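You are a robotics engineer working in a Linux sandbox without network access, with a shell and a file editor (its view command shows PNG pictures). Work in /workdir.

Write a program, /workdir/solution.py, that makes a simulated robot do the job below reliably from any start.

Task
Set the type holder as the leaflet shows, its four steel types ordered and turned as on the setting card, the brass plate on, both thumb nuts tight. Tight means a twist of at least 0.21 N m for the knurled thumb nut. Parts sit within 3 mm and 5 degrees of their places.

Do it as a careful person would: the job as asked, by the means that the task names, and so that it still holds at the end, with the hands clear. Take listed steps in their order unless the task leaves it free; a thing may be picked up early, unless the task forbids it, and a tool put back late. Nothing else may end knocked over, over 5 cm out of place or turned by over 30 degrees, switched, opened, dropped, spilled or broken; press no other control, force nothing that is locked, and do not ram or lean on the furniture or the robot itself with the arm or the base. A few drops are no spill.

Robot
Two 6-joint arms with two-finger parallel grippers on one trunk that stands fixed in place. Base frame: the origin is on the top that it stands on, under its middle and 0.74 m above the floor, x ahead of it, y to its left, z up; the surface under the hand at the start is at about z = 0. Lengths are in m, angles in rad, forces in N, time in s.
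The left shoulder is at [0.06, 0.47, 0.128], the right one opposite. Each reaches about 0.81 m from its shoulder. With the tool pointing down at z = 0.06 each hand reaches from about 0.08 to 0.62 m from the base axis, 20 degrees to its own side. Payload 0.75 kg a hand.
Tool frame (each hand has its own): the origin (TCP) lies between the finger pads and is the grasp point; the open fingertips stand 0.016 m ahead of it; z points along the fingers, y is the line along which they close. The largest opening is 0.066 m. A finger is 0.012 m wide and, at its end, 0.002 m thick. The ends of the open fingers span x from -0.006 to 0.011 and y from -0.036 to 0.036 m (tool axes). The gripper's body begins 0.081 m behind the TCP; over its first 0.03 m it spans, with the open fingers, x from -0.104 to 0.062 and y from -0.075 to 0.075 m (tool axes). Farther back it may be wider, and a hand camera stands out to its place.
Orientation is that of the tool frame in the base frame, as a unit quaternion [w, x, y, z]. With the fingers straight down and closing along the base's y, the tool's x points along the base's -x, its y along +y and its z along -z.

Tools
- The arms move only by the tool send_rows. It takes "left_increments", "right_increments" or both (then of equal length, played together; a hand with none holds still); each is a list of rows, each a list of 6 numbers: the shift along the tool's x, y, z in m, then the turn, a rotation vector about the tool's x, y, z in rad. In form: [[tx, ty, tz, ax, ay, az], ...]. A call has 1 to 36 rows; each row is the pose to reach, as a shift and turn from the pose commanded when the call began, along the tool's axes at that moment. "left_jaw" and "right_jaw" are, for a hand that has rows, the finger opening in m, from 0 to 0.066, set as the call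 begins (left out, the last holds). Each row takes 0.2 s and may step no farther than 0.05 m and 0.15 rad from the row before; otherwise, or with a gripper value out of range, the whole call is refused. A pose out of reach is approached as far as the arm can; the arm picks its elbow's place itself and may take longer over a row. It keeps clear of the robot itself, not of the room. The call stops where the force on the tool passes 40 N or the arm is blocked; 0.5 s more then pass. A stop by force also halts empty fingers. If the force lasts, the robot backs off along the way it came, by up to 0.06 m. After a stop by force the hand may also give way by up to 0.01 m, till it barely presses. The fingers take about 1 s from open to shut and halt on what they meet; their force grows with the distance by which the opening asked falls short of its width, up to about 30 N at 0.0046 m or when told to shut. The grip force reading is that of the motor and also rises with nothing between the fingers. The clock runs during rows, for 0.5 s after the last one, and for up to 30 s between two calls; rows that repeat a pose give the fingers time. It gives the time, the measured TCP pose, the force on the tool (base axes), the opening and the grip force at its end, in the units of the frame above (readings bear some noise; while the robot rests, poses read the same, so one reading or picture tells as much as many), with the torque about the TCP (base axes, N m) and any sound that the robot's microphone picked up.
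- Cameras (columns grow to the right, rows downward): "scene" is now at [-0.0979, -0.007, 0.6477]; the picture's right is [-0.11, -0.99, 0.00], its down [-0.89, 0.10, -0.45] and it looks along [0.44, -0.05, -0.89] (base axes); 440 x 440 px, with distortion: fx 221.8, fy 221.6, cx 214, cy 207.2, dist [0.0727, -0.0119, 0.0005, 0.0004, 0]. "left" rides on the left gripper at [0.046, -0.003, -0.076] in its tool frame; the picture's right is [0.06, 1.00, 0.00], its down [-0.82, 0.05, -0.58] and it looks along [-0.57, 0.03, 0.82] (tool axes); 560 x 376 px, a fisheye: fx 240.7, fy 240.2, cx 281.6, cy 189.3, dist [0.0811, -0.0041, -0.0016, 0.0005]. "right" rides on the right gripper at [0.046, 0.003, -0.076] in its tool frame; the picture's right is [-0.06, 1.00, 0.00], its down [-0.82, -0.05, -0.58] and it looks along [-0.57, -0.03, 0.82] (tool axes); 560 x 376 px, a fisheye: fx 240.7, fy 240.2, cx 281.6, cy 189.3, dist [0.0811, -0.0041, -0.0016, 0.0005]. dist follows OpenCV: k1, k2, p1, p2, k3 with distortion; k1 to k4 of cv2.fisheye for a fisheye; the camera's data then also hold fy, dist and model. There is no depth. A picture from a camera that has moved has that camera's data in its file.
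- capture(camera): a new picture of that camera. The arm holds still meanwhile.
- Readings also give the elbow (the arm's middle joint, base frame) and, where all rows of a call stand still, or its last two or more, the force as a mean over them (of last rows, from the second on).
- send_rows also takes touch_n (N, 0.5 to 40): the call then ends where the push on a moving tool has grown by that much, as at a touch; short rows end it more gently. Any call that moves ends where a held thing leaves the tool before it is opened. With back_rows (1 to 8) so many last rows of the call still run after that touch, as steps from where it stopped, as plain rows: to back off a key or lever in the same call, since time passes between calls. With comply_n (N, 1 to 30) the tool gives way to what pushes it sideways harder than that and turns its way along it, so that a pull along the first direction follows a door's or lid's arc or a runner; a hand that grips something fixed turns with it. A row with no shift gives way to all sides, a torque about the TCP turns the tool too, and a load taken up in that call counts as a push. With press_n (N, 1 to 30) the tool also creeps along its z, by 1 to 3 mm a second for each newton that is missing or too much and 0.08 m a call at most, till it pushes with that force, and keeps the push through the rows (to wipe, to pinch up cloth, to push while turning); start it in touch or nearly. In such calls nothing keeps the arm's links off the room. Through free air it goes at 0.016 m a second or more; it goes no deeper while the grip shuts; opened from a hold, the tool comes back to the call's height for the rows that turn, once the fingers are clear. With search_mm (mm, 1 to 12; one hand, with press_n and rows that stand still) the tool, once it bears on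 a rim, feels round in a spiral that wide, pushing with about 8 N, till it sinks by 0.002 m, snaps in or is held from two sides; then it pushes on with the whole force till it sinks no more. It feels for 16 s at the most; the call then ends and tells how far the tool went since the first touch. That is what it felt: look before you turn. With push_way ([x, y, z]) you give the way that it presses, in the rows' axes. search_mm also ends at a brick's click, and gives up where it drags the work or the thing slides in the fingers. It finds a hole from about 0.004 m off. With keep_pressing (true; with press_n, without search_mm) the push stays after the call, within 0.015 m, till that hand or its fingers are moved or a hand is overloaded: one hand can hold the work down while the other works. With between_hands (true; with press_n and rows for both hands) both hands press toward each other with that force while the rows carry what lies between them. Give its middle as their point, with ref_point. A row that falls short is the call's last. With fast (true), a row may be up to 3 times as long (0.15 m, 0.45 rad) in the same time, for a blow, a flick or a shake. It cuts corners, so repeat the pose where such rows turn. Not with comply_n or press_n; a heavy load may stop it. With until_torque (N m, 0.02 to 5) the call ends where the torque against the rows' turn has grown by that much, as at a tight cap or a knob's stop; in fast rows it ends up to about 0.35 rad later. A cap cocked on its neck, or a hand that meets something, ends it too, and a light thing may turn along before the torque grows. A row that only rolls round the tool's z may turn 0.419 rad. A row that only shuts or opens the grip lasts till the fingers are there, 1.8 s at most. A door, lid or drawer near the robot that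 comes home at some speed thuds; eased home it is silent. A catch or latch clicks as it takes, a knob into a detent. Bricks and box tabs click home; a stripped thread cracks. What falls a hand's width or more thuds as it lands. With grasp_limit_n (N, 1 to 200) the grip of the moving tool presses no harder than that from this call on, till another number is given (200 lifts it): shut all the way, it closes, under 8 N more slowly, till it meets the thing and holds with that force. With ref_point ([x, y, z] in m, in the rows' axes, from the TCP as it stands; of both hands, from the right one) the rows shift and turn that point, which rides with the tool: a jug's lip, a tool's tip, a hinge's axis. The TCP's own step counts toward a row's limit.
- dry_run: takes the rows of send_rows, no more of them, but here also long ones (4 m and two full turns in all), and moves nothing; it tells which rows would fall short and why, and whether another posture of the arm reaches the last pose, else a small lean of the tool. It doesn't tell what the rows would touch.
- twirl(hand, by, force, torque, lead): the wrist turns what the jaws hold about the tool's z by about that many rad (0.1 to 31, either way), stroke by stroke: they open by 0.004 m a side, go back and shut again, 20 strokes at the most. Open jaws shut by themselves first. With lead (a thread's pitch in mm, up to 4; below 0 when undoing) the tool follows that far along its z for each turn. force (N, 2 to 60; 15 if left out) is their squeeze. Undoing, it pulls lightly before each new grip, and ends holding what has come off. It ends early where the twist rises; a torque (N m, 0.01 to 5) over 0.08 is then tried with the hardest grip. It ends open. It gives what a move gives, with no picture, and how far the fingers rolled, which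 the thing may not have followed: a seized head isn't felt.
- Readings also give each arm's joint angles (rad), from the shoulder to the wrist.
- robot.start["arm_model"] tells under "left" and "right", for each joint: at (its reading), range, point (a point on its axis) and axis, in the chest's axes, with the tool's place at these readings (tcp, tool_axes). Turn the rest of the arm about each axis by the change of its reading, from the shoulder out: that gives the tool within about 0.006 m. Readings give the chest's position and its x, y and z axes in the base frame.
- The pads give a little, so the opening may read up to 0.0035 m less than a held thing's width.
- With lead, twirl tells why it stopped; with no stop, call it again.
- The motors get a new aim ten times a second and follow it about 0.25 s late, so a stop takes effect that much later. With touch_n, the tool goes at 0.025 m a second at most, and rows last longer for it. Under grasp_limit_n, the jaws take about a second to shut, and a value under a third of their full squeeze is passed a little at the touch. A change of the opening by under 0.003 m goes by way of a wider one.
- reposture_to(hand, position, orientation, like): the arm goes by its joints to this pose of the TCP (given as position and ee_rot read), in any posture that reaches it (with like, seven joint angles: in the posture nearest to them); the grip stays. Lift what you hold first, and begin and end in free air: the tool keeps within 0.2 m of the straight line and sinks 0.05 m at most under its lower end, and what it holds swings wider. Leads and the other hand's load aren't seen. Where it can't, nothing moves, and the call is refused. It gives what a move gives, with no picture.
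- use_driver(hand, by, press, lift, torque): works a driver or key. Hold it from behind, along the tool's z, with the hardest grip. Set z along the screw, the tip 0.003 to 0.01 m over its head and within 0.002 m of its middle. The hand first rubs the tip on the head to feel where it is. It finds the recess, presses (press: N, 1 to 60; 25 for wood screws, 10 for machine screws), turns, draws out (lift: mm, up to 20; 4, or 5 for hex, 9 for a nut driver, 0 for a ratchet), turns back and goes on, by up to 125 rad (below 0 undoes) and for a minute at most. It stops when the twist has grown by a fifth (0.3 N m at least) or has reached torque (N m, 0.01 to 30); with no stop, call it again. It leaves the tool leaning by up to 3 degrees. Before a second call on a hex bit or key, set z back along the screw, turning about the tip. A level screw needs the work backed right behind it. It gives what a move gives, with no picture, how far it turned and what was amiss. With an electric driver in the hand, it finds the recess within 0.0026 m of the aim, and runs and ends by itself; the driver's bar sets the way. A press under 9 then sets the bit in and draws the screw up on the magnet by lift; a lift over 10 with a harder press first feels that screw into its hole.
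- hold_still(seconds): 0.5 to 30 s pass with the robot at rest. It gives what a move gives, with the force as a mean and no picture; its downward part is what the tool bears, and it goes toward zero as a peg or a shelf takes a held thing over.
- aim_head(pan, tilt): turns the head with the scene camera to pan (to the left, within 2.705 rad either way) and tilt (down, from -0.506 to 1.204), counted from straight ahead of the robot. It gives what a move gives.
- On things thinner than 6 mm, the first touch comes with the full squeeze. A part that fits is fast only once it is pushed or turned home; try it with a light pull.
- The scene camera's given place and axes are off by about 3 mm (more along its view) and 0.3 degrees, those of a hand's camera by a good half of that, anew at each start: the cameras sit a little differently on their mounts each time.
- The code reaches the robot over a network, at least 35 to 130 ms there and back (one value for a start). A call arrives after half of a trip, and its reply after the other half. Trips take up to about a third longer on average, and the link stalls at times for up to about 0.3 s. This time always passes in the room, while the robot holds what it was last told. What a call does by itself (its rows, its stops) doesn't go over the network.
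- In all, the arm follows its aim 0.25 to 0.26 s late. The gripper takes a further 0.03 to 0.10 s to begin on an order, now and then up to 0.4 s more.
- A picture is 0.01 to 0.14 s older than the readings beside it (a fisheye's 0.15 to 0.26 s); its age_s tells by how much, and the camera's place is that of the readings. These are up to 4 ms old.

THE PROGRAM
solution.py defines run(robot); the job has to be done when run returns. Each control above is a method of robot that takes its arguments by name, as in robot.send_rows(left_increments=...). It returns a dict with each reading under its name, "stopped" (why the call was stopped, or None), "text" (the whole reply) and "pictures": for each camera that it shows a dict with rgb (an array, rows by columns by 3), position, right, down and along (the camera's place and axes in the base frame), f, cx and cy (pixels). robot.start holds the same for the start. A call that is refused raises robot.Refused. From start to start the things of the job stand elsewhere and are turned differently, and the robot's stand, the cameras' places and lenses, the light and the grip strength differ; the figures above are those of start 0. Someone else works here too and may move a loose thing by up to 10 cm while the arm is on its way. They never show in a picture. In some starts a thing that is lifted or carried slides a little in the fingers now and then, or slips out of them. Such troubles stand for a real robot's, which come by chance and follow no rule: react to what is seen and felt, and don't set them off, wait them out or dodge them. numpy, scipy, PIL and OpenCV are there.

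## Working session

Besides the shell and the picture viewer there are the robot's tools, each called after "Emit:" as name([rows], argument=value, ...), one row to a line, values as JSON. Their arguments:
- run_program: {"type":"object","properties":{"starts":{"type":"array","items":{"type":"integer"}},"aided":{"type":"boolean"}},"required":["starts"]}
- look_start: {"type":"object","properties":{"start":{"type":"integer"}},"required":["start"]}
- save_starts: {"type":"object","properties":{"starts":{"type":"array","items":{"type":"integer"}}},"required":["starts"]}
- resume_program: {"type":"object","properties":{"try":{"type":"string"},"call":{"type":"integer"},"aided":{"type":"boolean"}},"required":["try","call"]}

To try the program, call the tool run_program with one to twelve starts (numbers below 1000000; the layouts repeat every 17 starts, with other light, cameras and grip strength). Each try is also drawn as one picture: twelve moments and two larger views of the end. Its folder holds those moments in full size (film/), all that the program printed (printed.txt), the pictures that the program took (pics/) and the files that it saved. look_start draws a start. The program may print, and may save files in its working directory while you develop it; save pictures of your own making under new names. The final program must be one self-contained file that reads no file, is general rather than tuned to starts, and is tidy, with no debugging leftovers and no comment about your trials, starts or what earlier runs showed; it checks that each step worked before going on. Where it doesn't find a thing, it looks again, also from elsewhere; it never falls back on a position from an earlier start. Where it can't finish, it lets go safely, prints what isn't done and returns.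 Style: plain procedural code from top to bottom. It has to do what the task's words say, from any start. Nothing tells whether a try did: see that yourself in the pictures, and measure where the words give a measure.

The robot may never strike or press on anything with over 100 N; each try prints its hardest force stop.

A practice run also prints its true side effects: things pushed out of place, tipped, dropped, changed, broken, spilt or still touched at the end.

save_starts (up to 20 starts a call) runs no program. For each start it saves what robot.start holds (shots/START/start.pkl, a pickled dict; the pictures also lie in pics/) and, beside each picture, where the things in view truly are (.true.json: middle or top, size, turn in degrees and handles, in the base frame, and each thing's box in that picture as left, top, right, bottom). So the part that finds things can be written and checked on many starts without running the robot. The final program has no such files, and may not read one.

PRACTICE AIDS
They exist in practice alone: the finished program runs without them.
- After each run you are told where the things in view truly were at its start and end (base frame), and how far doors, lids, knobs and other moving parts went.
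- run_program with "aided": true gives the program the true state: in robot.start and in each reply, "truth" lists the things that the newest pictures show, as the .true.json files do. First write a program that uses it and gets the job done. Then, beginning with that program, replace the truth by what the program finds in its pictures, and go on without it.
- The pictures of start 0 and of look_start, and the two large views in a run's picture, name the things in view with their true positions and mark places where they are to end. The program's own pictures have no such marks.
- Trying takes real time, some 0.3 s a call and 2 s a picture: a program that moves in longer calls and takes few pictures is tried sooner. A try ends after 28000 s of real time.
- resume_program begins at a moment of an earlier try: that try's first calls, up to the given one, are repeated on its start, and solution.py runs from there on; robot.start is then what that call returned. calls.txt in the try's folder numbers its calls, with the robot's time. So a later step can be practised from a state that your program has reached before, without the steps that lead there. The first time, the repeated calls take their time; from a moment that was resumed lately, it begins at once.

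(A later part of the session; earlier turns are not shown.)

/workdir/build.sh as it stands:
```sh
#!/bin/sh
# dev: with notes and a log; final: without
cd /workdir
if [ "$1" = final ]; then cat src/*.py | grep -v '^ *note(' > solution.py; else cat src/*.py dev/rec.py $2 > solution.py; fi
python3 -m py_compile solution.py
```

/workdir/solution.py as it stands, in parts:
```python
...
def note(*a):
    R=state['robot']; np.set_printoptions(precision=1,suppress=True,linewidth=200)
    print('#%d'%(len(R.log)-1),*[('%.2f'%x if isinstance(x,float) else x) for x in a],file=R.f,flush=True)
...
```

```bash
cd /workdir; cat src/50_room.py src/60_finding.py
```

```text
# ---------------------------------------------------------------- room to move

TRAVEL_HEIGHT = 0.14
OPEN = 0.05
GRIPPER_BODY = [(-0.026, 0.029, -0.075, 0.075, -0.098, -0.072), (0.045, 0.062, -0.011, 0.011, -0.094, -0.071),  # rail, camera
                (-0.113, -0.06, -0.032, 0.032, -0.134, -0.096), (-0.032, 0.032, -0.032, 0.032, -0.23, -0.12)]  # bracket, wrist


def robot_solids():
    """The head's post and the arms' feet, as poses with boxes."""
    solids = [(frame((0, 0, 0.06), turn((0, -0.3, 0))), [(-0.022, 0.022, -0.022, 0.022, 0, 0.45)])]
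    for yaw in np.arange(4) * np.pi / 4:
        solids.append((upright(0, 0, 0, yaw), [(-0.043, 0.043, -0.018, 0.018, 0, 0.04), (-0.03, 0.03, -0.012, 0.012, 0, 0.08)]))
        solids += [(upright(*state[hand]["point"][0][:2], 0, yaw), [(-0.104, 0.104, -0.043, 0.043, 0, 0.012),
                                                                    (-0.066, 0.066, -0.027, 0.027, 0, 0.08)]) for hand in HANDS]
    mount = [(-0.22, 0, -0.09, 0.09, 0, 0.02), (-0.22, 0, -0.07, 0.07, 0, 0.08)]
    return solids + [(frame(state[hand]["point"][0] * (1, 1, 0)), mount) for hand in HANDS]


def sheet_solid(name, pose):
    half, depth, height = SHEETS[name]
    return pose @ frame(axes=turn((0, np.arctan2(depth, height), 0))), [(0, 0.06, -half, half, 0, np.hypot(depth, height))]


def shape_of(thing):
    return SHAPES[thing["name"]]


def solids(*but):
    """All that is known to stand on the table."""
    return state["fixed"] + [(thing["pose"], shape_of(thing)["boxes"]) for thing in state["things"] + state["done"]
                             if not any(thing is other for other in but)]


def assembly():
    """The holder with what is set on it so far."""
    parts = [moved(shape_of(thing), inverse(state["holder"]) @ thing["pose"]) for thing in state["done"]]
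    for part, thing in zip(parts, state["done"]):
        part["edges"] = part["edges"][:0 if thing["name"] != "plate" else None]
    return joined(SHAPES["holder"], *parts)


def hulls(these):
    return [apply(pose, corners_of([box])) for pose, boxes in these for box in boxes]


@lru_cache(maxsize=16)
def gripper_points(opening):
    """Points on the fingers and on the gripper's body, in the tool's axes."""
    points = []
    for rise in np.r_[np.arange(0, 0.04, 0.004), 0.046, 0.055, 0.07]:
        front, back, thick = -0.003 - 0.37 * rise, 0.009 + 0.19 * rise, 0.002 + 0.44 * min(rise, 0.055)
        for x, y in ((front, 0), (front, 0.5 * thick), ((front + back) / 2, 0), ((front + back) / 2, 0.8 * thick), (back, 0), (back, thick)):
            points += [(x, side * (opening / 2 + y), 0.0168 - rise) for side in (1, -1)]
    for box in GRIPPER_BODY:
        lines = [np.linspace(low, high, 2 + int((high - low) / 0.03)) for low, high in zip(box[0::2], box[1::2])]
        points += [(x, y, z) for x in lines[0] for y in lines[1] for z in lines[2] if x in box[:2] or y in box[2:4] or z == box[5]]
    return np.array(points)


def clearance(points, these):
    """How far the nearest of the points keeps from the solids."""
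    least = 1.0
    for pose, boxes in these:
        boxes = np.array(boxes)
        local = apply(inverse(pose), points)[:, None]
        outside = np.maximum(boxes[:, 0::2] - local, local - boxes[:, 1::2])
        least = min(least, (np.linalg.norm(np.maximum(outside, 0), axis=2) + np.minimum(outside.max(2), 0)).min())
    return least


def at_ease(hand, angles, spare):
    """Whether the wrist stays bent its usual way and the elbow stays over the table."""
    return angles[4] > 0.2 + spare and abs(elbow_at(hand, angles)[1]) < 0.63 - spare / 10


def posture(hand, pose, spare=0.1):
    """Joint angles for a pose that lies within the arm's reach, with so much to spare; else None."""
    arm = state[hand]
    if np.linalg.norm(pose[:3, 3] - 0.205 * pose[:3, 2] - arm["point"][1]) > 0.62:
        return None
    angles = solve(hand, pose)
    if angles is None or angles[2] < 0.35 + spare or not at_ease(hand, angles, spare):
        return None
    inside = np.abs(angles - arm["offset"] - arm["range"].mean(1)) < np.ptp(arm["range"], axis=1) / 2 - 0.02 - spare / 2
    return angles if inside.all() else None


def within_reach(hand, pose):
    """The pose, leaned outward or inward as far as the arm needs to get there; None where that doesn't help."""
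    axis = unit(np.cross(pose[:3, 3] - state[hand]["point"][0], UP))
    for lean in sorted(np.arange(-8, 9) * 0.08, key=abs):
        leaned = frame(pose[:3, 3], turn(axis * lean) @ pose[:3, :3])
        if posture(hand, leaned, 0.05) is not None:
            return leaned
    return None


def raised(hand, pose, height=TRAVEL_HEIGHT):
    return within_reach(hand, shifted(pose, UP * max(0, height - pose[2, 3])))


def tool_over(x, y, z, yaw):
    return frame((x, y, z), turn((0, 0, yaw)) @ DOWN)


def bearing(hand, point):
    """The tool's yaw at which the wrist is not rolled."""
    away = np.asarray(point)[:2] - state[hand]["point"][0][:2]
    return np.arctan2(away[1], away[0])


def rolled(hand, point, roll):
    """The tool's pose at a point, pointing down, with the wrist at that angle."""
    return tool_over(*point, bearing(hand, point) - roll)


def course(hand, route):
    """Poses along a route from where the tool is, closely spaced."""
    stations = [read_angles(hand) + state[hand]["offset"]] + [solve(hand, pose) for pose in route]
    poses = []
    for start, end in zip(stations, stations[1:]):
        poses += path_between(hand, start, end, np.linspace(0, 1, 2 + int(np.abs(end - start).max() / 0.25))[1:])
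    return poses


def objection(hand, poses):
    """What speaks against the arm going through these poses; empty where nothing does."""
    poses = [poses[i] for i in np.unique(np.linspace(0, len(poses) - 1, 36).round().astype(int))]
    angles, read = read_angles(hand) + state[hand]["offset"], []
    for pose in poses:
        angles = solve(hand, pose, angles)
        if angles is None or not at_ease(hand, angles, -0.06):
            return "out of reach"
        read.append(forward(hand, angles - state[hand]["offset"])[0])
    try:
        text = state["robot"].dry_run(**{hand + "_increments": rows_to(read_pose(hand), read)})["text"]
    except state["robot"].Refused as refusal:
        return str(refusal)
    note("dry run:", len(poses), text[28:150]) if "fall short" in text else 0
    return text if "fall short" in text else ""


def routes(hand, goal):
    """Ways to a pose through the free space over the table, the plainest first."""
    here = tool_pose(hand)
    for height in (TRAVEL_HEIGHT, TRAVEL_HEIGHT + 0.06):
        first = [] if here[2, 3] > height - 0.015 else [raised(hand, here, height)]
        last = [raised(hand, goal, height), goal] if goal[2, 3] < height - 0.001 else [goal]
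        if any(pose is None for pose in first + last):
            continue
        yield first + last
        for x, y in ((0.21, 0.2), (0.17, 0.25), (0.24, 0.08), (0.27, 0.3), (0.06, 0.24)):
            place = (x, np.sign(state[hand]["point"][0][1]) * y, height)
            yield first + [rolled(hand, place, roll_in(hand, angles)) for angles in (read_angles(hand), solve(hand, last[0]))] + last


def free_route(hand, goal, jaw=None):
    """A way to a pose on which the tool, and what it holds, touch nothing; None where there is none."""
    if goal is None or posture(hand, goal, 0) is None:
        return None
    held = state[hand]["held"]
    points = gripper_points(max(jaw or 0, round(reading(hand, "grip_width"), 3)))
    if held:
        points = np.vstack([points, apply(held["in_hand"], shape_of(held)["edges"][::9, :3])])
    around = solids()
    least = np.clip(clearance(apply(shifted(tool_pose(hand), UP * max(0, TRAVEL_HEIGHT - tool_pose(hand)[2, 3])), points), around) - 0.002, 0, 0.008)
    for route in routes(hand, goal):
        poses = course(hand, route)
        if all(clearance(apply(pose, points), around) > least for pose in poses if pose[2, 3] > TRAVEL_HEIGHT - 0.02):
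            against = objection(hand, poses)
            if not against:
                return route
            if "no clear posture" in against:
                break
    return None


def follow(hand, route, jaw=None):
    for pose in route:
        last = pose is route[-1]
        stopped = move(hand, pose, rest=2 * last, jaw=jaw if last or pose is not route[0] else None)
        if stopped:
            raise Trouble("the %s arm was stopped on its way (%s)" % (hand, stopped))


def travel(hand, goal, jaw=None):
    route = free_route(hand, goal, jaw)
    if not route:
        raise Trouble("the %s arm has no free way" % hand)
    follow(hand, route, jaw)


def park(hand):
    x, y = state[hand]["point"][0][:2] + (0.16, 0)
    if np.linalg.norm(tool_pose(hand)[:3, 3] - (x, y, 0.3)) > 0.04:
        travel(hand, tool_over(x, y, 0.3, 0))


def use(hand):
    """Gets the other arm out of this one's way."""
    park(HANDS[hand == "left"])


def can_get_to(hand, pose, spare=0.006):
    """Whether the robot lets the tool come down to a pose, with a little to spare."""
    use(hand)
    return free_route(hand, shifted(pose, -spare * UP)) is not None


# ---------------------------------------------------------------- finding things

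HEAD_POSES = ((0.0, 1.1), (0.3, 0.95), (-0.3, 0.95))


def scene_view(pan, tilt):
    for hand in HANDS:
        park(hand)
    if np.abs(np.subtract(state["reply"]["head pan, tilt"], (pan, tilt))).max() > 0.02:
        state["robot"].aim_head(pan=pan, tilt=tilt)
        state["reply"] = state["robot"].hold_still(seconds=0.5)
    picture = state["robot"].capture(camera="scene")["pictures"]["scene"]
    arms = [corners_of([(-0.15, 0.12, y - 0.06, y + 0.06, 0, 0.45)]) for y in (state[hand]["point"][0][1] for hand in HANDS)]
    return blanked(view_of(picture, camera_of(picture)), arms)


def tall_solids():
    return [solid for solid in state["fixed"] if solid[1][0][5] > 0.15]


def without_sheets(view):
    return blanked(view, hulls(tall_solids()))


def find_fixtures():
    """Finds the leaflet, the card, the holder, the tray and the plate on its rest with the scene camera."""
    wanted = dict(leaflet=((0.2, 0.6), (-0.45, 0.45), 0, np.arange(-0.5, 0.51, 0.1)),
                  card=((0.2, 0.6), (-0.45, 0.45), 0, np.arange(-0.5, 0.51, 0.1)),
                  holder=((0.05, 0.4), (-0.2, 0.3), 0, np.arange(-0.2, 0.21, 0.1)),
                  tray=((0.05, 0.4), (0.0, 0.5), 0, [-0.15, 0, 0.15]),
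                  plate=((-0.05, 0.45), (-0.45, 0.2), REST[1][5], np.arange(-1.5, 1.6, 0.2)))
    for head_pose in HEAD_POSES:
        view = scene_view(*head_pose)
        for name in list(wanted):
            pose = search_table(without_sheets(view), name, *wanted[name])
            if pose is None:
                continue
            del wanted[name]
            state[name] = pose
            if name in SHEETS:
                state["fixed"].append(sheet_solid(name, pose))
            elif name == "plate":
                state["things"].append(dict(name="plate", pose=pose))
                state["rest"] = levelled(pose, 0)
                state["fixed"].append((state["rest"], REST))
            else:
                state["fixed"].append((pose, SHAPES[name]["boxes"]))
        if not wanted:
            break
    note("fixtures missing", list(wanted)) if wanted else 0
    if "holder" in wanted or "plate" in wanted:
        raise Trouble("the holder or the plate was not found")
    return view


def calibrate(hand):
    """Learns the arm's joint offsets from a look along the holder."""
    use(hand)
    holder, side = state["holder"], np.sign(state[hand]["point"][0][1])
    doubt = state[hand]["doubt"]
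    for along, height in ((0.085, 0.15), (0.12, 0.19), (0.06, 0.2)):
        x, y, _ = apply(holder, (0, side * along, 0))
        travel(hand, within_reach(hand, tool_over(max(x, 0.14), y, height, -side * np.pi / 2)), jaw=OPEN)
        picture = state["robot"].capture(camera=hand)["pictures"][hand]
        measure_mount(hand, picture)
        view = hand_view(hand, picture)
        guesses = [holder @ upright(0, 0, z, yaw) for yaw in np.arange(-0.1, 0.11, 0.05) for z in (-0.008, 0, 0.008)]
        seen = sighting(view, SHAPES["holder"], sweep(view, SHAPES["holder"], guesses, 0.036, 0.003, 4), FIXED, holder, (12, 8, 6, 4, 3, 2, 2))
        note("calibrate", hand, mm(step_between(holder, seen["pose"])), seen["score"])
        if seen["score"] > 0.5:
            learn(view, seen)
            state[hand]["doubt"] = doubt
            learn(view, sighting(view, SHAPES["holder"], [holder], FIXED, holder))
            return
    raise Trouble("the %s hand's camera did not find the holder" % hand)


def hover_over(spot, height, roll):
    """Takes the nearer hand over a spot, so that its camera sees what is there. Gives the hand, or None."""
    for lean in (0, 0.25, 0.5):
        for hand in sorted(HANDS, key=lambda hand: np.linalg.norm(spot[:2] - state[hand]["point"][0][:2])):
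            yaw = bearing(hand, spot)
            for more in (0, 0.8, -0.8, 1.6, -1.6):
                axes = turn((0, 0, yaw)) @ turn((0, -lean, 0)) @ turn((0, 0, roll + more)) @ DOWN
                pose = frame(spot - height * axes[:, 2], axes)
                if posture(hand, pose, 0.05) is not None and clearance(apply(pose, gripper_points(OPEN)), solids()) > 0.02:
                    use(hand)
                    route = free_route(hand, pose, OPEN)
                    if route:
                        follow(hand, route, OPEN)
                        return hand
    return None


def loose(*names):
    return [thing for thing in state["things"] if thing["name"] in names]


def forget(thing):
    state["things"] = [other for other in state["things"] if other is not thing]


def lacking(names):
    """How many of the types, the nuts or the plate are not accounted for."""
    number = {TYPES: len(SIGNS), NUTS: len(STUDS)}.get(names, 1)
    return number - sum(thing["name"] in names for thing in state["things"] + state["done"])


def small_things_lack():
    return lacking(TYPES) > 0 or lacking(NUTS) > 0


def enter(name, pose, score):
    """Notes a loose thing; where that makes one too many, the least certain is dropped."""
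    state["things"] = [thing for thing in state["things"] if thing["name"] != name or name not in SIGNS]
    state["things"].append(dict(name=name, pose=pose, score=score))
    for names in (TYPES, NUTS):
        if lacking(names) < 0 and loose(*names):
            forget(min(loose(*names), key=lambda thing: thing["score"] + (thing["name"] in SIGNS)))


def without_edges(view, name):
    """The view without a fixture's edges, which would pass for those of a part that lies on it."""
    form, mask = assembly() if name == "holder" else SHAPES[name], view["mask"].copy()
    pose = sighting(view, form, [state[name]] + sweep(view, form, [state[name]], 0.012, 0.0015), LOOSE)["pose"]
    edges = outline(view, form, pose)[0][:, None]
    ends = project(view, edges[..., :3] + [[-0.003], [0.003]] * edges[..., 3:6], pose)
    return dict(view, mask=cv2.polylines(mask, np.round(ends).astype(np.int32), False, 0, 4))


def examine(view, spot, fixture=None, reach=0.022):
    """The sighting of the type or nut that a hand's picture shows near a spot, on the table or on a fixture."""
    low = hulls(solid for solid in solids() if solid[1][0][5] < 0.035 and distance(solid[0], frame(spot)) < 0.25)
    clear = blanked(view, [hull for hull in low if hull[:, 2].max() > spot[2] + 0.002], 0)
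    if fixture:
        seen = small_thing_at(without_edges(clear, fixture), spot, reach, ("fallen", "nut"))
    else:
        seen = small_thing_at(clear, spot, reach, ("fallen", "nut", "tipped"))
    unset = [sign for sign in SIGNS if all(thing["name"] != sign for thing in state["done"])]
    likeness, sign, pose = read_sign(clear, spot, reach, unset) if unset else (0, None, None)
    if likeness > 0.78:
        seen = max(seen, dict(sighting(clear, SHAPES[sign], [pose], LOOSE), kind=sign), key=lambda one: one["score"])
    note("examine", spot * 1e3, seen["kind"], seen["score"], sign, float(likeness))
    return seen


def look_at(spot, height=0.13, roll=0.0, fixture=None):
    """Looks closely at a spot and notes the thing there. A doubtful sight has to be borne out from another side."""
    sights = []
    for more in (0, 1.2, -1.2):
        hand = hover_over(spot, height, roll + more)
        if not hand:
            return
        view = snap(hand)
        seen = examine(view, spot, fixture)
        support = [other["score"] for other in sights if other["kind"] == seen["kind"] and distance(other["pose"], seen["pose"]) < 0.008]
        if seen["score"] > (0.45 if seen["kind"] in SIGNS else 0.54) or seen["score"] + max(support, default=0) > 0.88:
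            return enter(seen["kind"], levelled(learn(view, seen), spot[2]), seen["score"])
        sights.append(seen)
        best = max(sights, key=lambda one: one["score"])
        if best["score"] < 0.34:
            return
        spot = np.r_[best["pose"][:2, 3], spot[2]]


def find_small_things(view, checked, height=0.13, roll=0.0):
    """Looks closely at each likely spot in a picture that is not yet checked, until all types and nuts are known."""
    clear = blanked(view, hulls(solids()), 0)
    spots = [spot for spot in busy_spots(view, hulls(solids())) if "hand" not in view or distance(frame(spot), view["camera"]) < 0.36]
    for seen in [small_thing_at(clear, spot, 0.024, ("type", "fallen", "nut")) for spot in spots[:12]]:
        spot = seen["pose"][:3, 3] * (1, 1, 0)
        free = clearance([spot + 0.01 * UP], solids()) > 0.004 and clearance([spot + 0.01 * UP], tall_solids()) > 0.025
        note("spot", spot * 1e3, seen["kind"], seen["score"], free)
        if small_things_lack() and seen["score"] > 0.4 and free and all(np.linalg.norm(spot - other) > 0.012 for other in checked):
            checked.append(spot)
            look_at(spot, height, roll)


def survey(checked):
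    """Looks over the table with the hands' cameras, around the holder first."""
    for offset in sorted(((x, y, 0) for x in (-0.13, 0, 0.13) for y in np.arange(-0.35, 0.36, 0.14)), key=np.linalg.norm):
        place = apply(state["holder"], offset)
        hand = small_things_lack() and hover_over(place, 0.2, 0.0)
        if hand:
            note("survey", place * 1e3)
            find_small_things(snap(hand), checked)


def search_tops():
    """Looks for what may have come to lie on the tray, on the holder or on the plate's rest."""
    covered = any(thing["name"] == "plate" for thing in state["done"])
    middle, end = (POCKET_FLOOR + SIGN_TOP, NUT_SEAT) if covered else (BLOCK_TOP, PAD_TOP)
    tops = [("tray", square(0, 0, TRAY_TOP, 0.025))] * ("tray" in state)
    tops += [("holder", [(0, side * 0.018, middle), (0, side * 0.05, middle), (0, side * 0.08, end)]) for side in (1, -1)]
    tops += [("rest", [(0, y, REST[0][5]) for y in (-0.035, 0, 0.035)])] * covered
    for fixture, spots in tops:
        spots = apply(state[fixture], spots)
        hand = small_things_lack() and hover_over(spots.mean(0), 0.14, 0.0)
        if hand:
            view = snap(hand)
            for seen, spot in sorted(((examine(view, spot, fixture), spot) for spot in spots), key=lambda one: -one[0]["score"])[:2]:
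                if seen["score"] > 0.42 and small_things_lack():
                    look_at(np.r_[seen["pose"][:2, 3], spot[2]], fixture=fixture)


def find_plate(view):
    """Looks for a plate that has left its place. One of its ends may lie on something."""
    pose = search_table(without_sheets(view), "plate", (-0.05, 0.5), (-0.5, 0.4), 0.005, np.arange(-1.5, 1.6, 0.2))
    if pose is not None:
        state["things"].append(dict(name="plate", pose=pose, askew=True))


def missing():
    return sum(max(0, lacking(names)) for names in (TYPES, NUTS, ("plate",)))


def search():
    """Looks for whatever is missing, each time from elsewhere."""
    for attempt, head_pose in enumerate(HEAD_POSES):
        if not missing():
            break
        note("search", missing(), attempt)
        view, checked = scene_view(*head_pose), []
        if lacking(("plate",)):
            find_plate(view)
        if small_things_lack():
            find_small_things(view, checked, (0.13, 0.11, 0.15)[attempt], (0, 0.7, -0.7)[attempt])
        if not attempt:
            survey(checked)
            search_tops()
    state["unfound"] = missing()


def find(*names):
    """The loose things with these names. Whatever has gone missing is looked for first, as it may lie in the way."""
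    if missing() > state["unfound"] or not loose(*names):
        search()
    if not loose(*names):
        state["things"] = loose("plate")
        raise Trouble("the %s was not found" % names[0])
    return loose(*names)
```

```bash
cd /workdir; cat src/70_handling.py
```

```text
# ---------------------------------------------------------------- choosing grips

HOVER = 0.04
PLAY, LEAST_PLAY = 0.014, 0.008  # how much wider than a thing the fingers open
PAD = np.array([0.003, 0.0, 0.0128])  # where the fingers' ends bear, in the tool's axes


def width_of(thing, grip):
    if thing["name"] == "fallen" and apply(inverse(LYING["fallen"]) @ grip, PAD)[2] > HEAD[4] + 0.004:
        return 2 * HEAD[1]
    return 2 * (NUT_RADIUS if thing["name"] in NUTS else SHANK[1] if thing["name"] in TYPES else PLATE_BOX[1])


def opening_for(thing, grip, tool):
    """How wide the fingers open around a thing: less where they are short of room."""
    width = width_of(thing, grip)
    room = clearance(apply(tool, gripper_points(width + PLAY)), solids(thing))
    return width + np.clip(PLAY + 2 * (room - 0.005), LEAST_PLAY, PLAY)


def grip_at(height, yaw, lean):
    return tool_over(0, 0, height, yaw) @ frame(axes=turn((0, lean, 0))) @ frame(-PAD)


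def grips(name):
    """The ways to hold a thing, each as a cost and the tool's pose in the thing's axes."""
    leans = (0, 0.15, -0.15, 0.3, -0.3, 0.45, -0.45)
    if name == "nut":
        return [(abs(lean), grip_at(0.008, yaw, lean)) for yaw in np.arange(12) * np.pi / 6 for lean in (0, 0.25, -0.25, 0.5, -0.5)]
    if name == "plate":
        return [(abs(lean) + 40 * height, grip_at(height + 0.006 * abs(lean), yaw, lean))
                for yaw in (np.pi / 2, -np.pi / 2) for lean in leans for height in (0, 0.0045)]
    if name in LYING:
        heights = dict(fallen=(0.017, 0.035), tipped=(0.0095,), overturned=(0.0135,))[name]
        return [(cost, LYING[name] @ grip_at(height, yaw, sense * lean)) for yaw, sense in ((0, -1), (np.pi, 1))
                for cost, height in zip((0, 0.3), heights) for lean in (0.65, 0.92, 1.25, 1.57, 1.9)]
    return [(abs(lean), grip_at(0.021, yaw, lean)) for yaw in np.arange(4) * np.pi / 2 for lean in leans]


def effort(hand, pose, opening, around):
    """How awkward a pose of the tool is, with the way down to it; endless where it won't do."""
    points = apply(pose, gripper_points(opening))
    if points[:, 2].min() < 0:
        return np.inf
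    above = posture(hand, shifted(pose, HOVER * UP))
    if above is None or posture(hand, pose) is None:
        return np.inf
    room = clearance(np.vstack([points + z * UP for z in (0.004, 0.02, HOVER)]), around)
    if room < 0.003 or clearance(points[apply(inverse(pose), points)[:, 2] < -0.07], around) < 0.012:
        return np.inf
    return 40 * max(0, 0.015 - room) + max(0, 0.8 - above[2], above[2] - 2.4) + max(0, 0.7 - above[4]) + 0.04 * above[5] ** 2


def tried_before(hand, pose):
    """A cost for holds like those that have already failed in this step."""
    return sum(0.3 * np.exp(-3 * np.sum(step_between(other, pose)[3:] ** 2)) for used, other in state["tried"] if used == hand)


def holds(thing, pose, among=None):
    """The hands and grips that can hold a thing at a pose, the handiest first, each with its cost."""
    around = [solid for solid in solids(thing) if distance(solid[0], pose) < 0.45]
    if among is None:
        among = [(cost + tried_before(hand, pose @ grip), hand, grip) for hand in HANDS for cost, grip in grips(thing["name"])]
    found = [(cost + effort(hand, pose @ grip, width_of(thing, grip) + LEAST_PLAY, around), hand, grip) for cost, hand, grip in among]
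    return sorted((hold for hold in found if hold[0] < np.inf), key=lambda hold: hold[0])


def best_way(thing, sources, targets):
    """The cheapest of these holds that also works at one of the targets: its cost, hand and grip, and that target."""
    ways = sorted((hold + (target,) for target in targets for hold in holds(thing, target, sources)), key=lambda way: way[0])
    return next((way for way in ways if can_get_to(way[1], way[3] @ way[2])), None)


def free_poses(thing, near, least=0.025):
    """For place after place on the table, those near a point first, the poses that leave room around the thing."""
    around, points = solids(thing), shape_of(thing)["edges"][::9, :3]
    places = [np.array([x, y, 0]) for x in np.arange(0.09, 0.43, 0.03) for y in np.arange(-0.36, 0.37, 0.03)]
    places.sort(key=lambda place: np.linalg.norm(place[:2] - near[:2]) + 3 * max(0, 0.07 - clearance([place + 0.005 * UP], around)))
    for place in places:
        poses = [upright(*place, yaw) for yaw in np.arange(8) * np.pi / 4]
        poses = [pose for pose in poses if clearance(apply(pose, points), around) > least]
        if poses:
            yield poses


def way_by_table(thing, sources, targets):
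    """Like best_way, but to a place on the table from which another hold leads on to a target."""
    onward = sorted((hold + (target,) for target in targets[:32] for hold in holds(thing, target)[:3]), key=lambda way: way[0])
    onward = list(islice((way[:3] for way in onward if can_get_to(way[1], way[3] @ way[2])), 6))
    ways = []
    for poses in islice(free_poses(thing, np.array([0.22, 0])), 80):
        for pose in poses:
            first = onward and holds(thing, pose, sources)
            second = first and holds(thing, pose, onward)
            if second:
                ways.append((first[0][0] + second[0][0], first[0], second[0], pose))
        if len(ways) > 25:
            break
    for cost, first, second, pose in sorted(ways, key=lambda way: way[0]):
        if all(can_get_to(hand, pose @ grip) for _, hand, grip in (second, first)):
            return cost, first[1], first[2], pose
    return None


# ---------------------------------------------------------------- picking up and putting down

def locate(hand, thing, reach):
    """Sees a loose thing anew from close by; it is forgotten where it is no longer there as it was."""
    view, pose, name, askew = snap(hand), thing["pose"], thing["name"], thing.get("askew", False)
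    if name in SIGNS and reach > 0.01:
        starts = [read_sign(view, pose[:3, 3], reach, [name])[2]]
    else:
        turns = [(tilt, 0, yaw) for yaw in (0, -0.06, 0.06) for tilt in ((0, -0.08, 0.08) if askew else (0,))]
        starts = sweep(view, SHAPES[name], [pose @ frame(axes=turn(vector)) for vector in turns], reach, 0.0015, 2)
    seen = sighting(view, SHAPES[name], along_holes(starts) if name == "plate" else starts, ASKEW if askew else LOOSE)
    note("locate", name, mm(step_between(pose, seen["pose"])), seen["score"])
    is_round = name in ("nut", "overturned")
    if seen["score"] < 0.35 or not is_round and abs(wrap(yaw_of(seen["pose"]) - yaw_of(pose))) > 0.25:
        forget(thing)
        raise Trouble("the %s is not where it was" % name)
    found = learn(view, seen)
    if askew:
        thing["pose"] = shifted(found, max(0, -apply(found, corners_of([PLATE_BOX]))[:, 2].min()) * UP)
    else:
        thing["pose"] = upright(*found[:2, 3], pose[2, 3], yaw_of(pose if is_round else found))
    if name == "nut" and reach < 0.01 and shows_collar(view, found):
        thing["name"] = "overturned"
        raise Trouble("the nut lies upside down")


def holding(hand):
    return state[hand]["held"] is not None and reading(hand, "grip_width") > 0.004


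def see_hold(hand, floor=-1.0):
    """Measures how the held thing sits in the fingers, by what shows of it above a floor. Gives the picture's view."""
    thing = state[hand]["held"]
    if not holding(hand):
        raise Trouble("the %s has slipped out of the fingers" % thing["name"])
    view, before, form = snap(hand), thing["in_hand"], shape_of(thing)
    own = dict(view, camera=state[hand]["mount"])
    form = dict(form, edges=form["edges"][apply(held_pose(hand), form["edges"][:, :3])[:, 2] > floor])
    axes, lever = before[:3, :3].T, before[:3, 3] - PAD
    slack = np.block([[axes, axes @ np.cross(np.eye(3), lever).T], [np.zeros((3, 3)), axes]]) * (0.003, 0.0005, 0.003, 0.012, 0.08, 0.012)
    nearby = [(0, 0, 0), (1, 0, 0), (-1, 0, 0), (0, 1.5, 0), (0, 0, 1.5), (0, 0, -1.5)]
    farther = [(x, z, tilt) for x in (-2, 0, 2) for z in (-1.5, 1.5, 3) for tilt in (-5, -2.5, 0, 2.5, 5)]
    needed = 0.3
    for steps, caution in ((nearby, 0.01), (farther, 0.003)):
        fits = [fit(own, form, nudged(before, slack @ (x, 0, z, 0, tilt, 0)), before, slack @ slack.T, (6, 4, 3, 2, 2)) for x, z, tilt in steps]
        pose, score, _ = max(fits, key=lambda result: result[1] - caution * np.sum(np.linalg.solve(slack, step_between(before, result[0])) ** 2))
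        note("in hand", mm(step_between(before, pose)), score, "width", reading(hand, "grip_width") * 1e3)
        if score > needed:
            thing["in_hand"], needed = pose, score + 0.15
        if score > 0.47:
            break
    return view


def lift(hand):
    """Lifts what has just been gripped; a thing that lies close by an arm's foot is first drawn away from it."""
    points = apply(held_pose(hand), shape_of(state[hand]["held"])["edges"][:, :3])
    for arm in HANDS:
        away = (points - state[arm]["point"][0]) * (1, 1, 0)
        missing = 0.11 - np.linalg.norm(away, axis=1).min()
        if missing > 0:
            move(hand, shifted(tool_pose(hand), missing * unit(away.mean(0)) + 0.005 * UP), stride=0.008)
    move(hand, shifted(tool_pose(hand), HOVER * UP), stride=0.01, rest=2)


def pick_up(thing, hand, grip):
    state["tried"].append((hand, thing["pose"] @ grip))
    use(hand)
    travel(hand, shifted(thing["pose"] @ grip, HOVER * UP), jaw=opening_for(thing, grip, thing["pose"] @ grip))
    locate(hand, thing, 0.02)
    settle(hand, shifted(thing["pose"] @ grip, 0.75 * HOVER * UP), 0.002, 1)
    settle(hand, thing["pose"] @ grip, 0.002, 2)
    move(hand, tool_pose(hand), rest=1)
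    locate(hand, thing, 0.004)
    if settle(hand, thing["pose"] @ grip, 0.0015, 2) > 0.003 and settle(hand, thing["pose"] @ grip, 0.003, 3) > 0.005:
        raise Trouble("the fingers do not get around the %s" % thing["name"])
    slid = step_between(thing["pose"] @ grip, tool_pose(hand))
    thing.update(grip=grip, in_hand=inverse(nudged(grip, slid * (1, 0, 1, 0, 1, 0))))
    forget(thing)
    width = set_jaw(hand, 0.0)
    note("shut", thing["name"], hand, mm(slid), width * 1e3, reading(hand, "grasp_force"))
    if not -0.004 < width - width_of(thing, grip) < 0.003:
        raise Trouble("the fingers did not close on the %s" % thing["name"])
    state[hand]["held"] = thing
    lift(hand)
    see_hold(hand)


def held_pose(hand):
    return tool_pose(hand) @ state[hand]["held"]["in_hand"]


def tool_for(hand, pose, height=0.0):
    """The tool's pose that puts the held thing at a pose, or that high above it."""
    return shifted(pose, height * UP) @ inverse(state[hand]["held"]["in_hand"])


def press_down(hand, force, rows=3, **options):
    stopped = send(hand, np.zeros((rows, 6)), press_n=force, push_way=(-tool_pose(hand)[2, :3]).tolist(), **options)
    note("press", force, options, stopped, [l for l in state["reply"]["text"].split("\n") if "since" in l or "sound" in l], reading(hand, "wrist_force"))
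    state[hand]["lead"] = np.zeros(6)
    return stopped


def let_go(hand):
    thing, state[hand]["held"] = state[hand]["held"], None
    set_jaw(hand, opening_for(thing, thing["grip"], tool_pose(hand)) - 0.001)
    move(hand, shifted(tool_pose(hand), HOVER * UP), stride=0.01, rest=2)


def grip_for(hand, pose):
    """The grip to go by in setting the held thing down: as it now sits in the fingers, else as it was taken."""
    thing = state[hand]["held"]
    now = inverse(thing["in_hand"])
    return now if holds(thing, shifted(pose, 0.003 * UP), [(0, hand, now)]) else thing["grip"]


def put_down(hand, pose):
    """Sets the held thing on the table; what is stood up by this is looked at afresh."""
    thing = state[hand]["held"]
    travel(hand, shifted(pose @ grip_for(hand, pose), HOVER * UP))
    see_hold(hand)
    grip = grip_for(hand, pose)
    move(hand, shifted(pose @ grip, 0.008 * UP), stride=0.012)
    press_down(hand, 2, 8)
    if (tool_pose(hand) @ inverse(grip))[2, 3] > pose[2, 3] + 0.003:
        move(hand, pose @ grip, stride=0.003, rest=1)
    note("put down", mm(step_between(pose, held_pose(hand))))
    rests = tool_pose(hand) @ inverse(grip)
    if rests[2, 3] > pose[2, 3] + 0.008:
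        raise Trouble("something lies where the %s is to be put down" % thing["name"])
    let_go(hand)
    if pose[2, 2] > 0.5:
        thing.update(pose=levelled(rests, pose[2, 3]), askew=False)
        state["things"].append(thing)
    elif thing["name"] == "overturned":
        enter("tipped", levelled(rests @ LYING["overturned"], 0), thing["score"])
    else:
        look_at(apply(rests, LYING[thing["name"]][:3, 3]) * (1, 1, 0))


def take(thing, targets):
    """Picks a thing up so that it can go to one of the targets, by way of the table if need be. Gives the hand and that target."""
    for _ in range(3):
        handy = holds(thing, thing["pose"])
        for spare in (0.006, 0.0):
            sources = list(islice((hold for hold in handy if can_get_to(hold[1], thing["pose"] @ hold[2], spare)), 10))
            if sources:
                break
        else:
            forget(thing)
            raise Trouble("no hand can grip the %s" % thing["name"])
        way = best_way(thing, sources, targets)
        relay = None if way else way_by_table(thing, sources, targets)
        if not way and not relay:
            break
        _, hand, grip, target = way or relay
        note("take", thing["name"], hand, "direct" if way else "relay", (way or relay)[0], "lean %.2f" % np.arccos(-grip[2, 2]), thing["pose"][:3, 3] * 1e3, target[:3, 3] * 1e3, width_of(thing, grip) * 1e3)
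        pick_up(thing, hand, grip)
        if way:
            return hand, target
        put_down(hand, target)
        state["tried"].pop()
    raise Trouble("no hand can bring the %s to its place" % thing["name"])


def stand_up(thing):
    """Gives a lying thing the quarter turn toward standing."""
    if thing["name"] == "overturned":
        poses = [thing["pose"] @ upright(0, 0, 0, yaw) for yaw in np.arange(8) * np.pi / 4]
        leaning = [(cost, hand, grip) for hand in HANDS for cost, grip in grips("overturned") if grip[2, 2] > -0.9]
        thing["pose"] = min(poses, key=lambda pose: min((hold[0] for hold in holds(thing, pose, leaning)), default=np.inf))
    places = islice(free_poses(thing, np.array([0.2, 0.25 * np.sign(thing["pose"][1, 3])]), 0.038), 0, 24, 2)
    put_down(*take(thing, [pose @ inverse(LYING[thing["name"]]) for poses in places for pose in poses]))


def standing(name, *lying):
    """The loose things of that name; while there is none, those that lie are stood up."""
    for _ in SIGNS:
        if find(name, *lying) and not loose(name):
            stand_up(loose(*lying)[0])
    return find(name)


def free_hand(hand):
    """Gets a hand empty and clear after a step has gone wrong."""
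    if not holding(hand):
        state[hand]["held"] = None
        if reading(hand, "grasp_force") > 5:
            set_jaw(hand, reading(hand, "grip_width") + PLAY)
    above = raised(hand, tool_pose(hand), 0.11)
    if above is not None and tool_pose(hand)[2, 3] < 0.1:
        move(hand, above, stride=0.01)
    thing = state[hand]["held"]
    if thing:
        roomy = clearance(apply(thing["pose"], shape_of(thing)["edges"][:, :3]), robot_solids()) > 0.01
        back = [[thing["pose"]]] if roomy and thing["pose"][2, 3] < POCKET_FLOOR else []
        for poses in chain(back, free_poses(thing, tool_pose(hand)[:3, 3])):
            way = best_way(thing, [(0, hand, thing["grip"])], [shifted(pose, 0.004 * UP) for pose in poses])
            if way:
                return put_down(hand, shifted(way[3], -0.004 * UP))
        raise Trouble("there is no room to put the %s down" % thing["name"])
```

```bash
cd /workdir; cat src/80_job.py; cat dev/rec.py; cat dev/x_force.py
```

```text
# ---------------------------------------------------------------- setting things on the holder

def see_holder(view, reach, *others):
    """Corrects the arm's offsets, and the view, by the holder in a hand's picture. Tells whether the holder was seen."""
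    hand, holder, form = view["hand"], state["holder"], assembly()
    held = state[hand]["held"]
    hiding = [(thing["pose"], shape_of(thing)["boxes"]) for thing in others] + ([(held_pose(hand), shape_of(held)["boxes"])] if held else [])
    clear = blanked(view, hulls(hiding))
    seen = sighting(clear, form, [holder] + sweep(clear, form, [holder], reach, 0.0012), FIXED, holder, (6, 4, 3, 2, 2))
    note("holder", mm(step_between(holder, seen["pose"])), seen["score"])
    if seen["score"] > 0.35:
        learn(view, seen)
    return seen["score"] > 0.35


def see_hold_and_holder(hand, reach, floor=-1.0):
    if not see_holder(see_hold(hand, floor), reach):
        raise Trouble("the holder is not seen clearly")


def height_over(hand, seat):
    return held_pose(hand)[2, 3] - seat[2, 3]


def is_in(hand, seat, depth):
    """Whether the held thing is well below the rim, in the middle of its seat and upright."""
    off = inverse(seat) @ held_pose(hand)
    return off[2, 3] < min(0.007, depth - 0.003) and np.hypot(*off[:2, 3]) < 0.007 and off[2, 2] > np.cos(0.14)


def fit_in(hand, seat, depth):
    """Brings the held thing over its seat, which lies that deep under a rim, and feels it in."""
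    name = state[hand]["held"]["name"]
    travel(hand, tool_for(hand, seat, STUD_TOP + 0.012 - seat[2, 3]))
    see_hold_and_holder(hand, 0.012)
    for attempt in range(5):
        if posture(hand, tool_for(hand, seat), 0) is None or held_pose(hand)[2, 2] < np.cos(0.5):
            break
        settle(hand, tool_for(hand, seat, depth + 0.008), 0.001, 2)
        move(hand, tool_pose(hand), rest=1)
        see_hold_and_holder(hand, 0.004)
        note("off", mm(step_between(seat, held_pose(hand))))
        settle(hand, tool_for(hand, seat, depth + 0.004), 0.0008)
        note("settled", mm(step_between(seat, held_pose(hand))))
        move(hand, tool_for(hand, seat, depth - 0.006), stride=0.002)
        note("lowered", mm(step_between(seat, held_pose(hand))), reading(hand, "wrist_force"))
        if height_over(hand, seat) < depth - 0.003:
            move(hand, tool_for(hand, seat, -0.001), stride=0.003, rest=1)
        elif name != "nut" or attempt % 2:
            press_down(hand, 6, search_mm=3 if name == "nut" else 4)
        note("after", mm(step_between(seat, held_pose(hand))), reading(hand, "wrist_force"))
        see_hold_and_holder(hand, 0.004, BLOCK_TOP + 0.002)
        note("seen after", mm(step_between(seat, held_pose(hand))))
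        if is_in(hand, seat, depth):
            return
        move(hand, shifted(tool_pose(hand), (depth + 0.012 - height_over(hand, seat)) * UP), stride=0.005)
    raise Trouble("the %s does not go in" % name)


def seen_height(hand, thing):
    """How far a thing on the holder is seen to stand above its pose; None where it is not seen there."""
    view, pose, own = snap(hand), thing["pose"], shape_of(thing)
    if not see_holder(view, 0.008, thing):
        return None
    around = joined(SHAPES["holder"], *[moved(shape_of(other), inverse(state["holder"]) @ other["pose"]) for other in state["done"] if other is not thing])
    form = shape([own["edges"]], np.vstack([own["boxes"], moved(around, inverse(pose) @ state["holder"])["boxes"]]) if thing["name"] != "nut" else own["boxes"])
    doubt = np.diag([0.0006, 0.0006, 0.008, 0.01, 0.01, 0.02]) ** 2
    fits = [fit(view, form, shifted(pose, z * UP), pose, doubt) for z in np.arange(-0.002, 0.013, 0.002)]
    found, score, _ = max(fits, key=lambda result: result[1])
    note("seated", thing["name"], mm(step_between(pose, found)), score)
    return found[2, 3] - pose[2, 3] if score > 0.3 else None


def set_on_holder(thing, seats, depth, play=0.0045):
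    """Sets a thing in one of these seats and sees that it stays there; where the picture doesn't show it, the table is searched."""
    hand, seat = take(thing, seats)
    fit_in(hand, seat, depth)
    let_go(hand)
    thing["pose"] = seat
    height, absent = seen_height(hand, thing), missing()
    if height is None:
        search()
    elif height > play:
        state["things"].append(dict(thing, pose=shifted(seat, height * UP)))
    if missing() < absent:
        raise Trouble("the %s does not sit in its place" % thing["name"])
    state["done"].append(thing)
    state["unfound"] = min(state["unfound"], missing())


def set_type(sign):
    set_on_holder(standing(sign, "fallen")[0], [state["holder"] @ frame((0, POCKETS[sign], POCKET_FLOOR))], BLOCK_TOP - POCKET_FLOOR)


def set_plate():
    thing = find("plate")[0]
    flip = np.pi * (abs(wrap(yaw_of(thing["pose"]) - yaw_of(state["holder"]))) > np.pi / 2)
    thing["pose"] = thing["pose"] @ upright(0, 0, 0, flip)
    set_on_holder(thing, [state["holder"] @ frame((0, 0, PAD_TOP))], STUD_TOP - PAD_TOP)


def set_nut(stud):
    place = apply(state["holder"], (0, stud, THREAD_START))
    thing = min(standing(*NUTS), key=lambda nut: np.linalg.norm(nut["pose"][:3, 3] - place))
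    thing.update(stud=stud, turned=0.0, twists=[])
    set_on_holder(thing, [upright(*place, yaw) for yaw in np.arange(12) * np.pi / 6], STUD_TOP - THREAD_START, 0.007)


# ---------------------------------------------------------------- tightening

TURNING_JAW = 0.046
LEAST_TWIST, FULL_TWIST = 0.22, 0.32  # N m beyond the wrist's own friction; the task asks for 0.21


def roll_of(hand):
    return roll_in(hand, read_angles(hand))


def roll_to(hand, angle, pace, **options):
    """Rolls the wrist alone, by that much a row. Gives why it stopped, or None."""
    before, by = read_angles(hand), angle - roll_of(hand)
    count, stopped = int(abs(by) / pace) + 1, None
    for rows in np.array_split(np.arange(count), count // 36 + 1):
        stopped = stopped or send(hand, [(0, 0, 0, 0, 0, by * (i + 1) / count) for i in range(len(rows))], **options)
    lead = np.clip(state[hand]["lead"] + before - read_angles(hand), -1.5 * DEAD_BAND, 1.5 * DEAD_BAND)
    state[hand]["lead"] = np.r_[lead[:5], 0] * (not stopped)
    return stopped


def free_rolls(hand, centre):
    """The longest run of wrist angles at which the gripper over a nut keeps clear of everything."""
    points, runs = gripper_points(TURNING_JAW), [[]]
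    for roll in np.arange(-2.7, 2.71, 0.15):
        pose = rolled(hand, centre, roll)
        reached = posture(hand, pose) is not None and posture(hand, shifted(pose, HOVER * UP), 0.02) is not None
        if reached and clearance(apply(pose, points[points[:, 2] < -0.03]), solids()) > 0.018:
            runs[-1].append(roll)
        else:
            runs.append([])
    return max(runs, key=len)


def allowed_roll(hand, centre, rolls):
    """How far along these wrist angles the robot lets the hand roll."""
    while len(rolls) > 1 and objection(hand, [rolled(hand, centre, roll) for roll in rolls]):
        rolls = rolls[:max(1, len(rolls) - 2)]
    return rolls[-1]


def hand_over_nut(centre):
    """Takes the hand with the more room over a nut. Gives that hand and the wrist angles between which it can turn."""
    room, used = {hand: free_rolls(hand, centre) for hand in HANDS}, [hand for hand, _ in state["tried"]]
    for hand in sorted(HANDS, key=lambda hand: 10 * used.count(hand) + 20 * distance(tool_pose(hand), frame(centre)) - min(len(room[hand]), 24)):
        rolls, middle = room[hand], len(room[hand]) // 2
        if len(rolls) < 6:
            continue
        use(hand)
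        route = free_route(hand, rolled(hand, centre + HOVER * UP, rolls[middle]), TURNING_JAW)
        if route:
            state["tried"].append((hand, frame(centre)))
            follow(hand, route, TURNING_JAW)
            return hand, allowed_roll(hand, centre, rolls[middle::-1]), allowed_roll(hand, centre, rolls[middle:])
    raise Trouble("there is no room to turn the nut")


def twist_home(hand, end, friction):
    """Turns the gripped nut on in small steps, to the full twist or till the fingers slip. Gives the twist that it bore."""
    twists, start, borne = [0.0, 0.0], tool_pose(hand), 0.0
    for step in range(20):
        send(hand, [(0, 0, 0, 0, 0, 0.035)] * 3)
        twists.append(reading(hand, "ft_torque")[2] - friction)
        note("twist", "%.3f" % roll_of(hand), twists[-1], reading(hand, "grip_width") * 1e3, tool_pose(hand)[:3, 3] * 1e3, [l for l in state["reply"]["text"].split("\n") if "heard" in l])
        borne = max(borne, np.mean(twists[-3:]))
        free, past_peak = step > 4 and borne < 0.09, borne > LEAST_TWIST and np.mean(twists[-2:]) < borne - 0.08
        if borne > FULL_TWIST or free or past_peak or roll_of(hand) > end or distance(start, tool_pose(hand)) > 0.0025:
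            break
    return borne


def stroke(hand, last, frictions):
    """Turns the gripped nut toward a wrist angle. Gives how far it ran freely, and the twist at which it then stuck (else 0)."""
    start, first = tool_pose(hand), roll_of(hand)
    while roll_of(hand) < last - 0.1 and distance(start, tool_pose(hand)) < 0.005:
        stopped = roll_to(hand, last, 0.08, until_torque=0.1)
        note("stroke", roll_of(hand), reading(hand, "ft_torque")[2], (tool_pose(hand)[:3, 3] - start[:3, 3]) * 1e3, reading(hand, "wrist_force"), stopped and stopped[:70])
        if not stopped:
            frictions.append(reading(hand, "ft_torque")[2])
            break
        if "torque" not in stopped:
            raise Trouble("turning the nut was stopped (%s)" % stopped)
        ran = roll_of(hand) - first
        twist = twist_home(hand, last + 0.1, max(0.08, np.median(frictions)))
        if twist > 0.13:
            return ran, twist
    return roll_of(hand) - first, 0.0


def is_tight(nut):
    """Whether the nut has stuck in two grips or more, and borne enough; the more grips agree, the less margin is needed."""
    twists = nut["twists"]
    return len(twists) > 1 and max(twists) > max(LEAST_TWIST, 0.3 - 0.02 * len(twists))


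def tighten(nut):
    """Runs a nut down its stud, stroke by stroke, until it holds the twist. Each free stroke centres the hand on the stud."""
    centre = np.r_[nut["pose"][:2, 3], NUT_SEAT + 0.023]
    hand, first, last = hand_over_nut(centre)
    note("rolls", hand, first, last)
    if last - first < 0.7:
        raise Trouble("there is no room to turn the nut")
    move(hand, frame(centre + 0.015 * UP, tool_pose(hand)[:3, :3]), rest=2)
    seen = seen_height(hand, nut) is not None
    frictions, stuck = [0.1], 0
    for _ in range(int(60 / (last - first)) + 3):
        if roll_to(hand, first, 0.3):
            raise Trouble("the open fingers met something")
        settle(hand, rolled(hand, centre + 0.015 * UP, first), 0.004, 1)
        settle(hand, rolled(hand, centre, first), 0.0015, 2)
        width = set_jaw(hand, 0.0)
        if not -0.0045 < width - 2 * NUT_RADIUS < 0.0015:
            if width < NUT_RADIUS and not seen:
                state["done"].pop()
            raise Trouble("the fingers did not close on the nut")
        ran, twist = stroke(hand, last, frictions)
        if not twist:
            note("centre", (tool_pose(hand)[:3, 3] - centre) * 1e3)
            centre[:2] += 0.6 * np.clip(tool_pose(hand)[:2, 3] - centre[:2], -0.006, 0.006)
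        nut["turned"] += ran
        nut["twists"] = nut["twists"] * int(ran < 1.0) + [twist] * int(twist > 0)
        stuck += twist > 0
        set_jaw(hand, TURNING_JAW)
        move(hand, frame(centre + 0.012 * UP, tool_pose(hand)[:3, :3]), stride=0.01)
        if is_tight(nut) or stuck > 3:
            break
    move(hand, frame(centre + HOVER * UP, tool_pose(hand)[:3, :3]), stride=0.01, rest=2)
    note("tightened", is_tight(nut), nut["turned"], np.array(nut["twists"]) * 100)
    nut["pose"] = levelled(nut["pose"], NUT_SEAT)
    height = seen_height(hand, nut) if is_tight(nut) else None
    if height is None or height > (0.006 if nut["turned"] > 32 else 0.002):
        raise Trouble("the nut is not tight on the plate")


def screw_on(stud):
    if state["done"][-1].get("stud") != stud:
        set_nut(stud)
        state["tried"] = []
    tighten(state["done"][-1])


# ---------------------------------------------------------------- the job

def persist(step, *arguments):
    """Does a step; where it goes wrong, clears the hands and begins it anew. Tells whether it got done."""
    state["tried"] = []
    for attempt in range(10):
        try:
            if attempt:
                for hand in HANDS:
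                    free_hand(hand)
            step(*arguments)
            return True
        except Trouble as trouble:
            note("TROUBLE", trouble)
            print("Trouble: %s." % trouble)
    return False


def prepare():
    state.update(fixed=robot_solids(), things=[])
    view = find_fixtures()
    for hand in HANDS[::-1]:
        calibrate(hand)
    find_small_things(view, [])


def withdraw():
    for hand in HANDS:
        free_hand(hand)
    for hand in HANDS:
        park(hand)


def run(robot):
    cv2.setNumThreads(1)
    state.update(robot=robot, reply=robot.start, fixed=[], things=[], done=[], unfound=0)
    for hand in HANDS:
        set_up_arm(hand)
        set_up_camera(hand)
    steps = [("finding the parts", prepare)] + [("setting the type " + sign, set_type, sign) for sign in SIGNS]
    steps.append(("putting the plate on", set_plate))
    steps += [("screwing the %s nut on tight" % side, screw_on, stud) for stud, side in zip(STUDS, ("right", "left"))]
    while steps and persist(*steps[0][1:]):
        steps.pop(0)
    if not persist(withdraw):
        steps.append(("taking the hands away",))
    print("Not done: %s." % ", ".join(step[0] for step in steps) if steps else "Done.")




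import pickle, time, traceback
class Rec:
    def __init__(s,robot):
        s._r=robot; s.start=robot.start; s.Refused=robot.Refused; s.log=[('start',{},robot.start)]; s.f=open('notes.txt','w')
    def __getattr__(s,n):
        f=getattr(s._r,n)
        def g(**kw):
            try: r=f(**kw)
            except s.Refused as e: s.log.append((n,kw,None)); note('REFUSED',n,str(e)[:200]); raise
            s.log.append((n,kw,r)); return r
        return g
    def dump(s): pickle.dump(s.log,open('log.pkl','wb'))
def note(*a):
    R=state['robot']; np.set_printoptions(precision=1,suppress=True,linewidth=200)
    print('#%d'%(len(R.log)-1),*[('%.2f'%x if isinstance(x,float) else x) for x in a],file=R.f,flush=True)
def mm(step): return np.r_[step[:3]*1e3,np.degrees(step[3:])]
_run=run
def run(robot):
    robot=Rec(robot)
    try: _run(robot)
    except Exception: print(traceback.format_exc()[-700:])
    finally: robot.dump()

_fit_in = fit_in
def fit_in(hand, seat, depth):
    """Practice only: lets each part fall once over a fixture."""
    thing = state[hand]["held"]
    if "rng" not in state:
        state.update(rng=np.random.default_rng(int(1e6 * abs(state["robot"].start["left_position"][0]))), dropped=set())
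    rng, key = state["rng"], (thing["name"], thing.get("stud"))
    if key not in state["dropped"] and (thing["name"] in ("plate", "nut") or rng.random() < 0.6):
        state["dropped"].add(key)
        for _ in range(8):
            if thing["name"] == "plate":
                s = rng.uniform(0.15, 0.8)
                at = s * seat[:3, 3] + (1 - s) * state["rest"][:3, 3] + (rng.uniform(-0.015, 0.015), 0, 0)
            else:
                name = rng.choice(["holder", "tray" if hand == "left" else "rest" if thing["name"] == "nut" else "holder"])
                half = dict(holder=(0.02, 0.09), tray=(0.04, 0.045), rest=(0.015, 0.05))[name]
                at = apply(state[name], (*(rng.uniform(-1, 1, 2) * half), 0))
            goal = tool_for(hand, frame(at, seat[:3, :3]))
            goal[2, 3] = 0.14
            route = free_route(hand, goal)
            if route:
                follow(hand, route)
                set_jaw(hand, 0.05)
                state[hand]["held"] = None
                note("FORCED drop", thing["name"], name if thing["name"] != "plate" else s, at * 1e3)
                raise Trouble("forced drop")
    _fit_in(hand, seat, depth)

def tighten(nut):
    pass
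```

```bash
cd /workdir; ./build.sh final; grep -c "note(" solution.py; grep -n "note(" solution.py; wc -l solution.py; cp -r src data/src_027
```

```text
0
1782 solution.py
```

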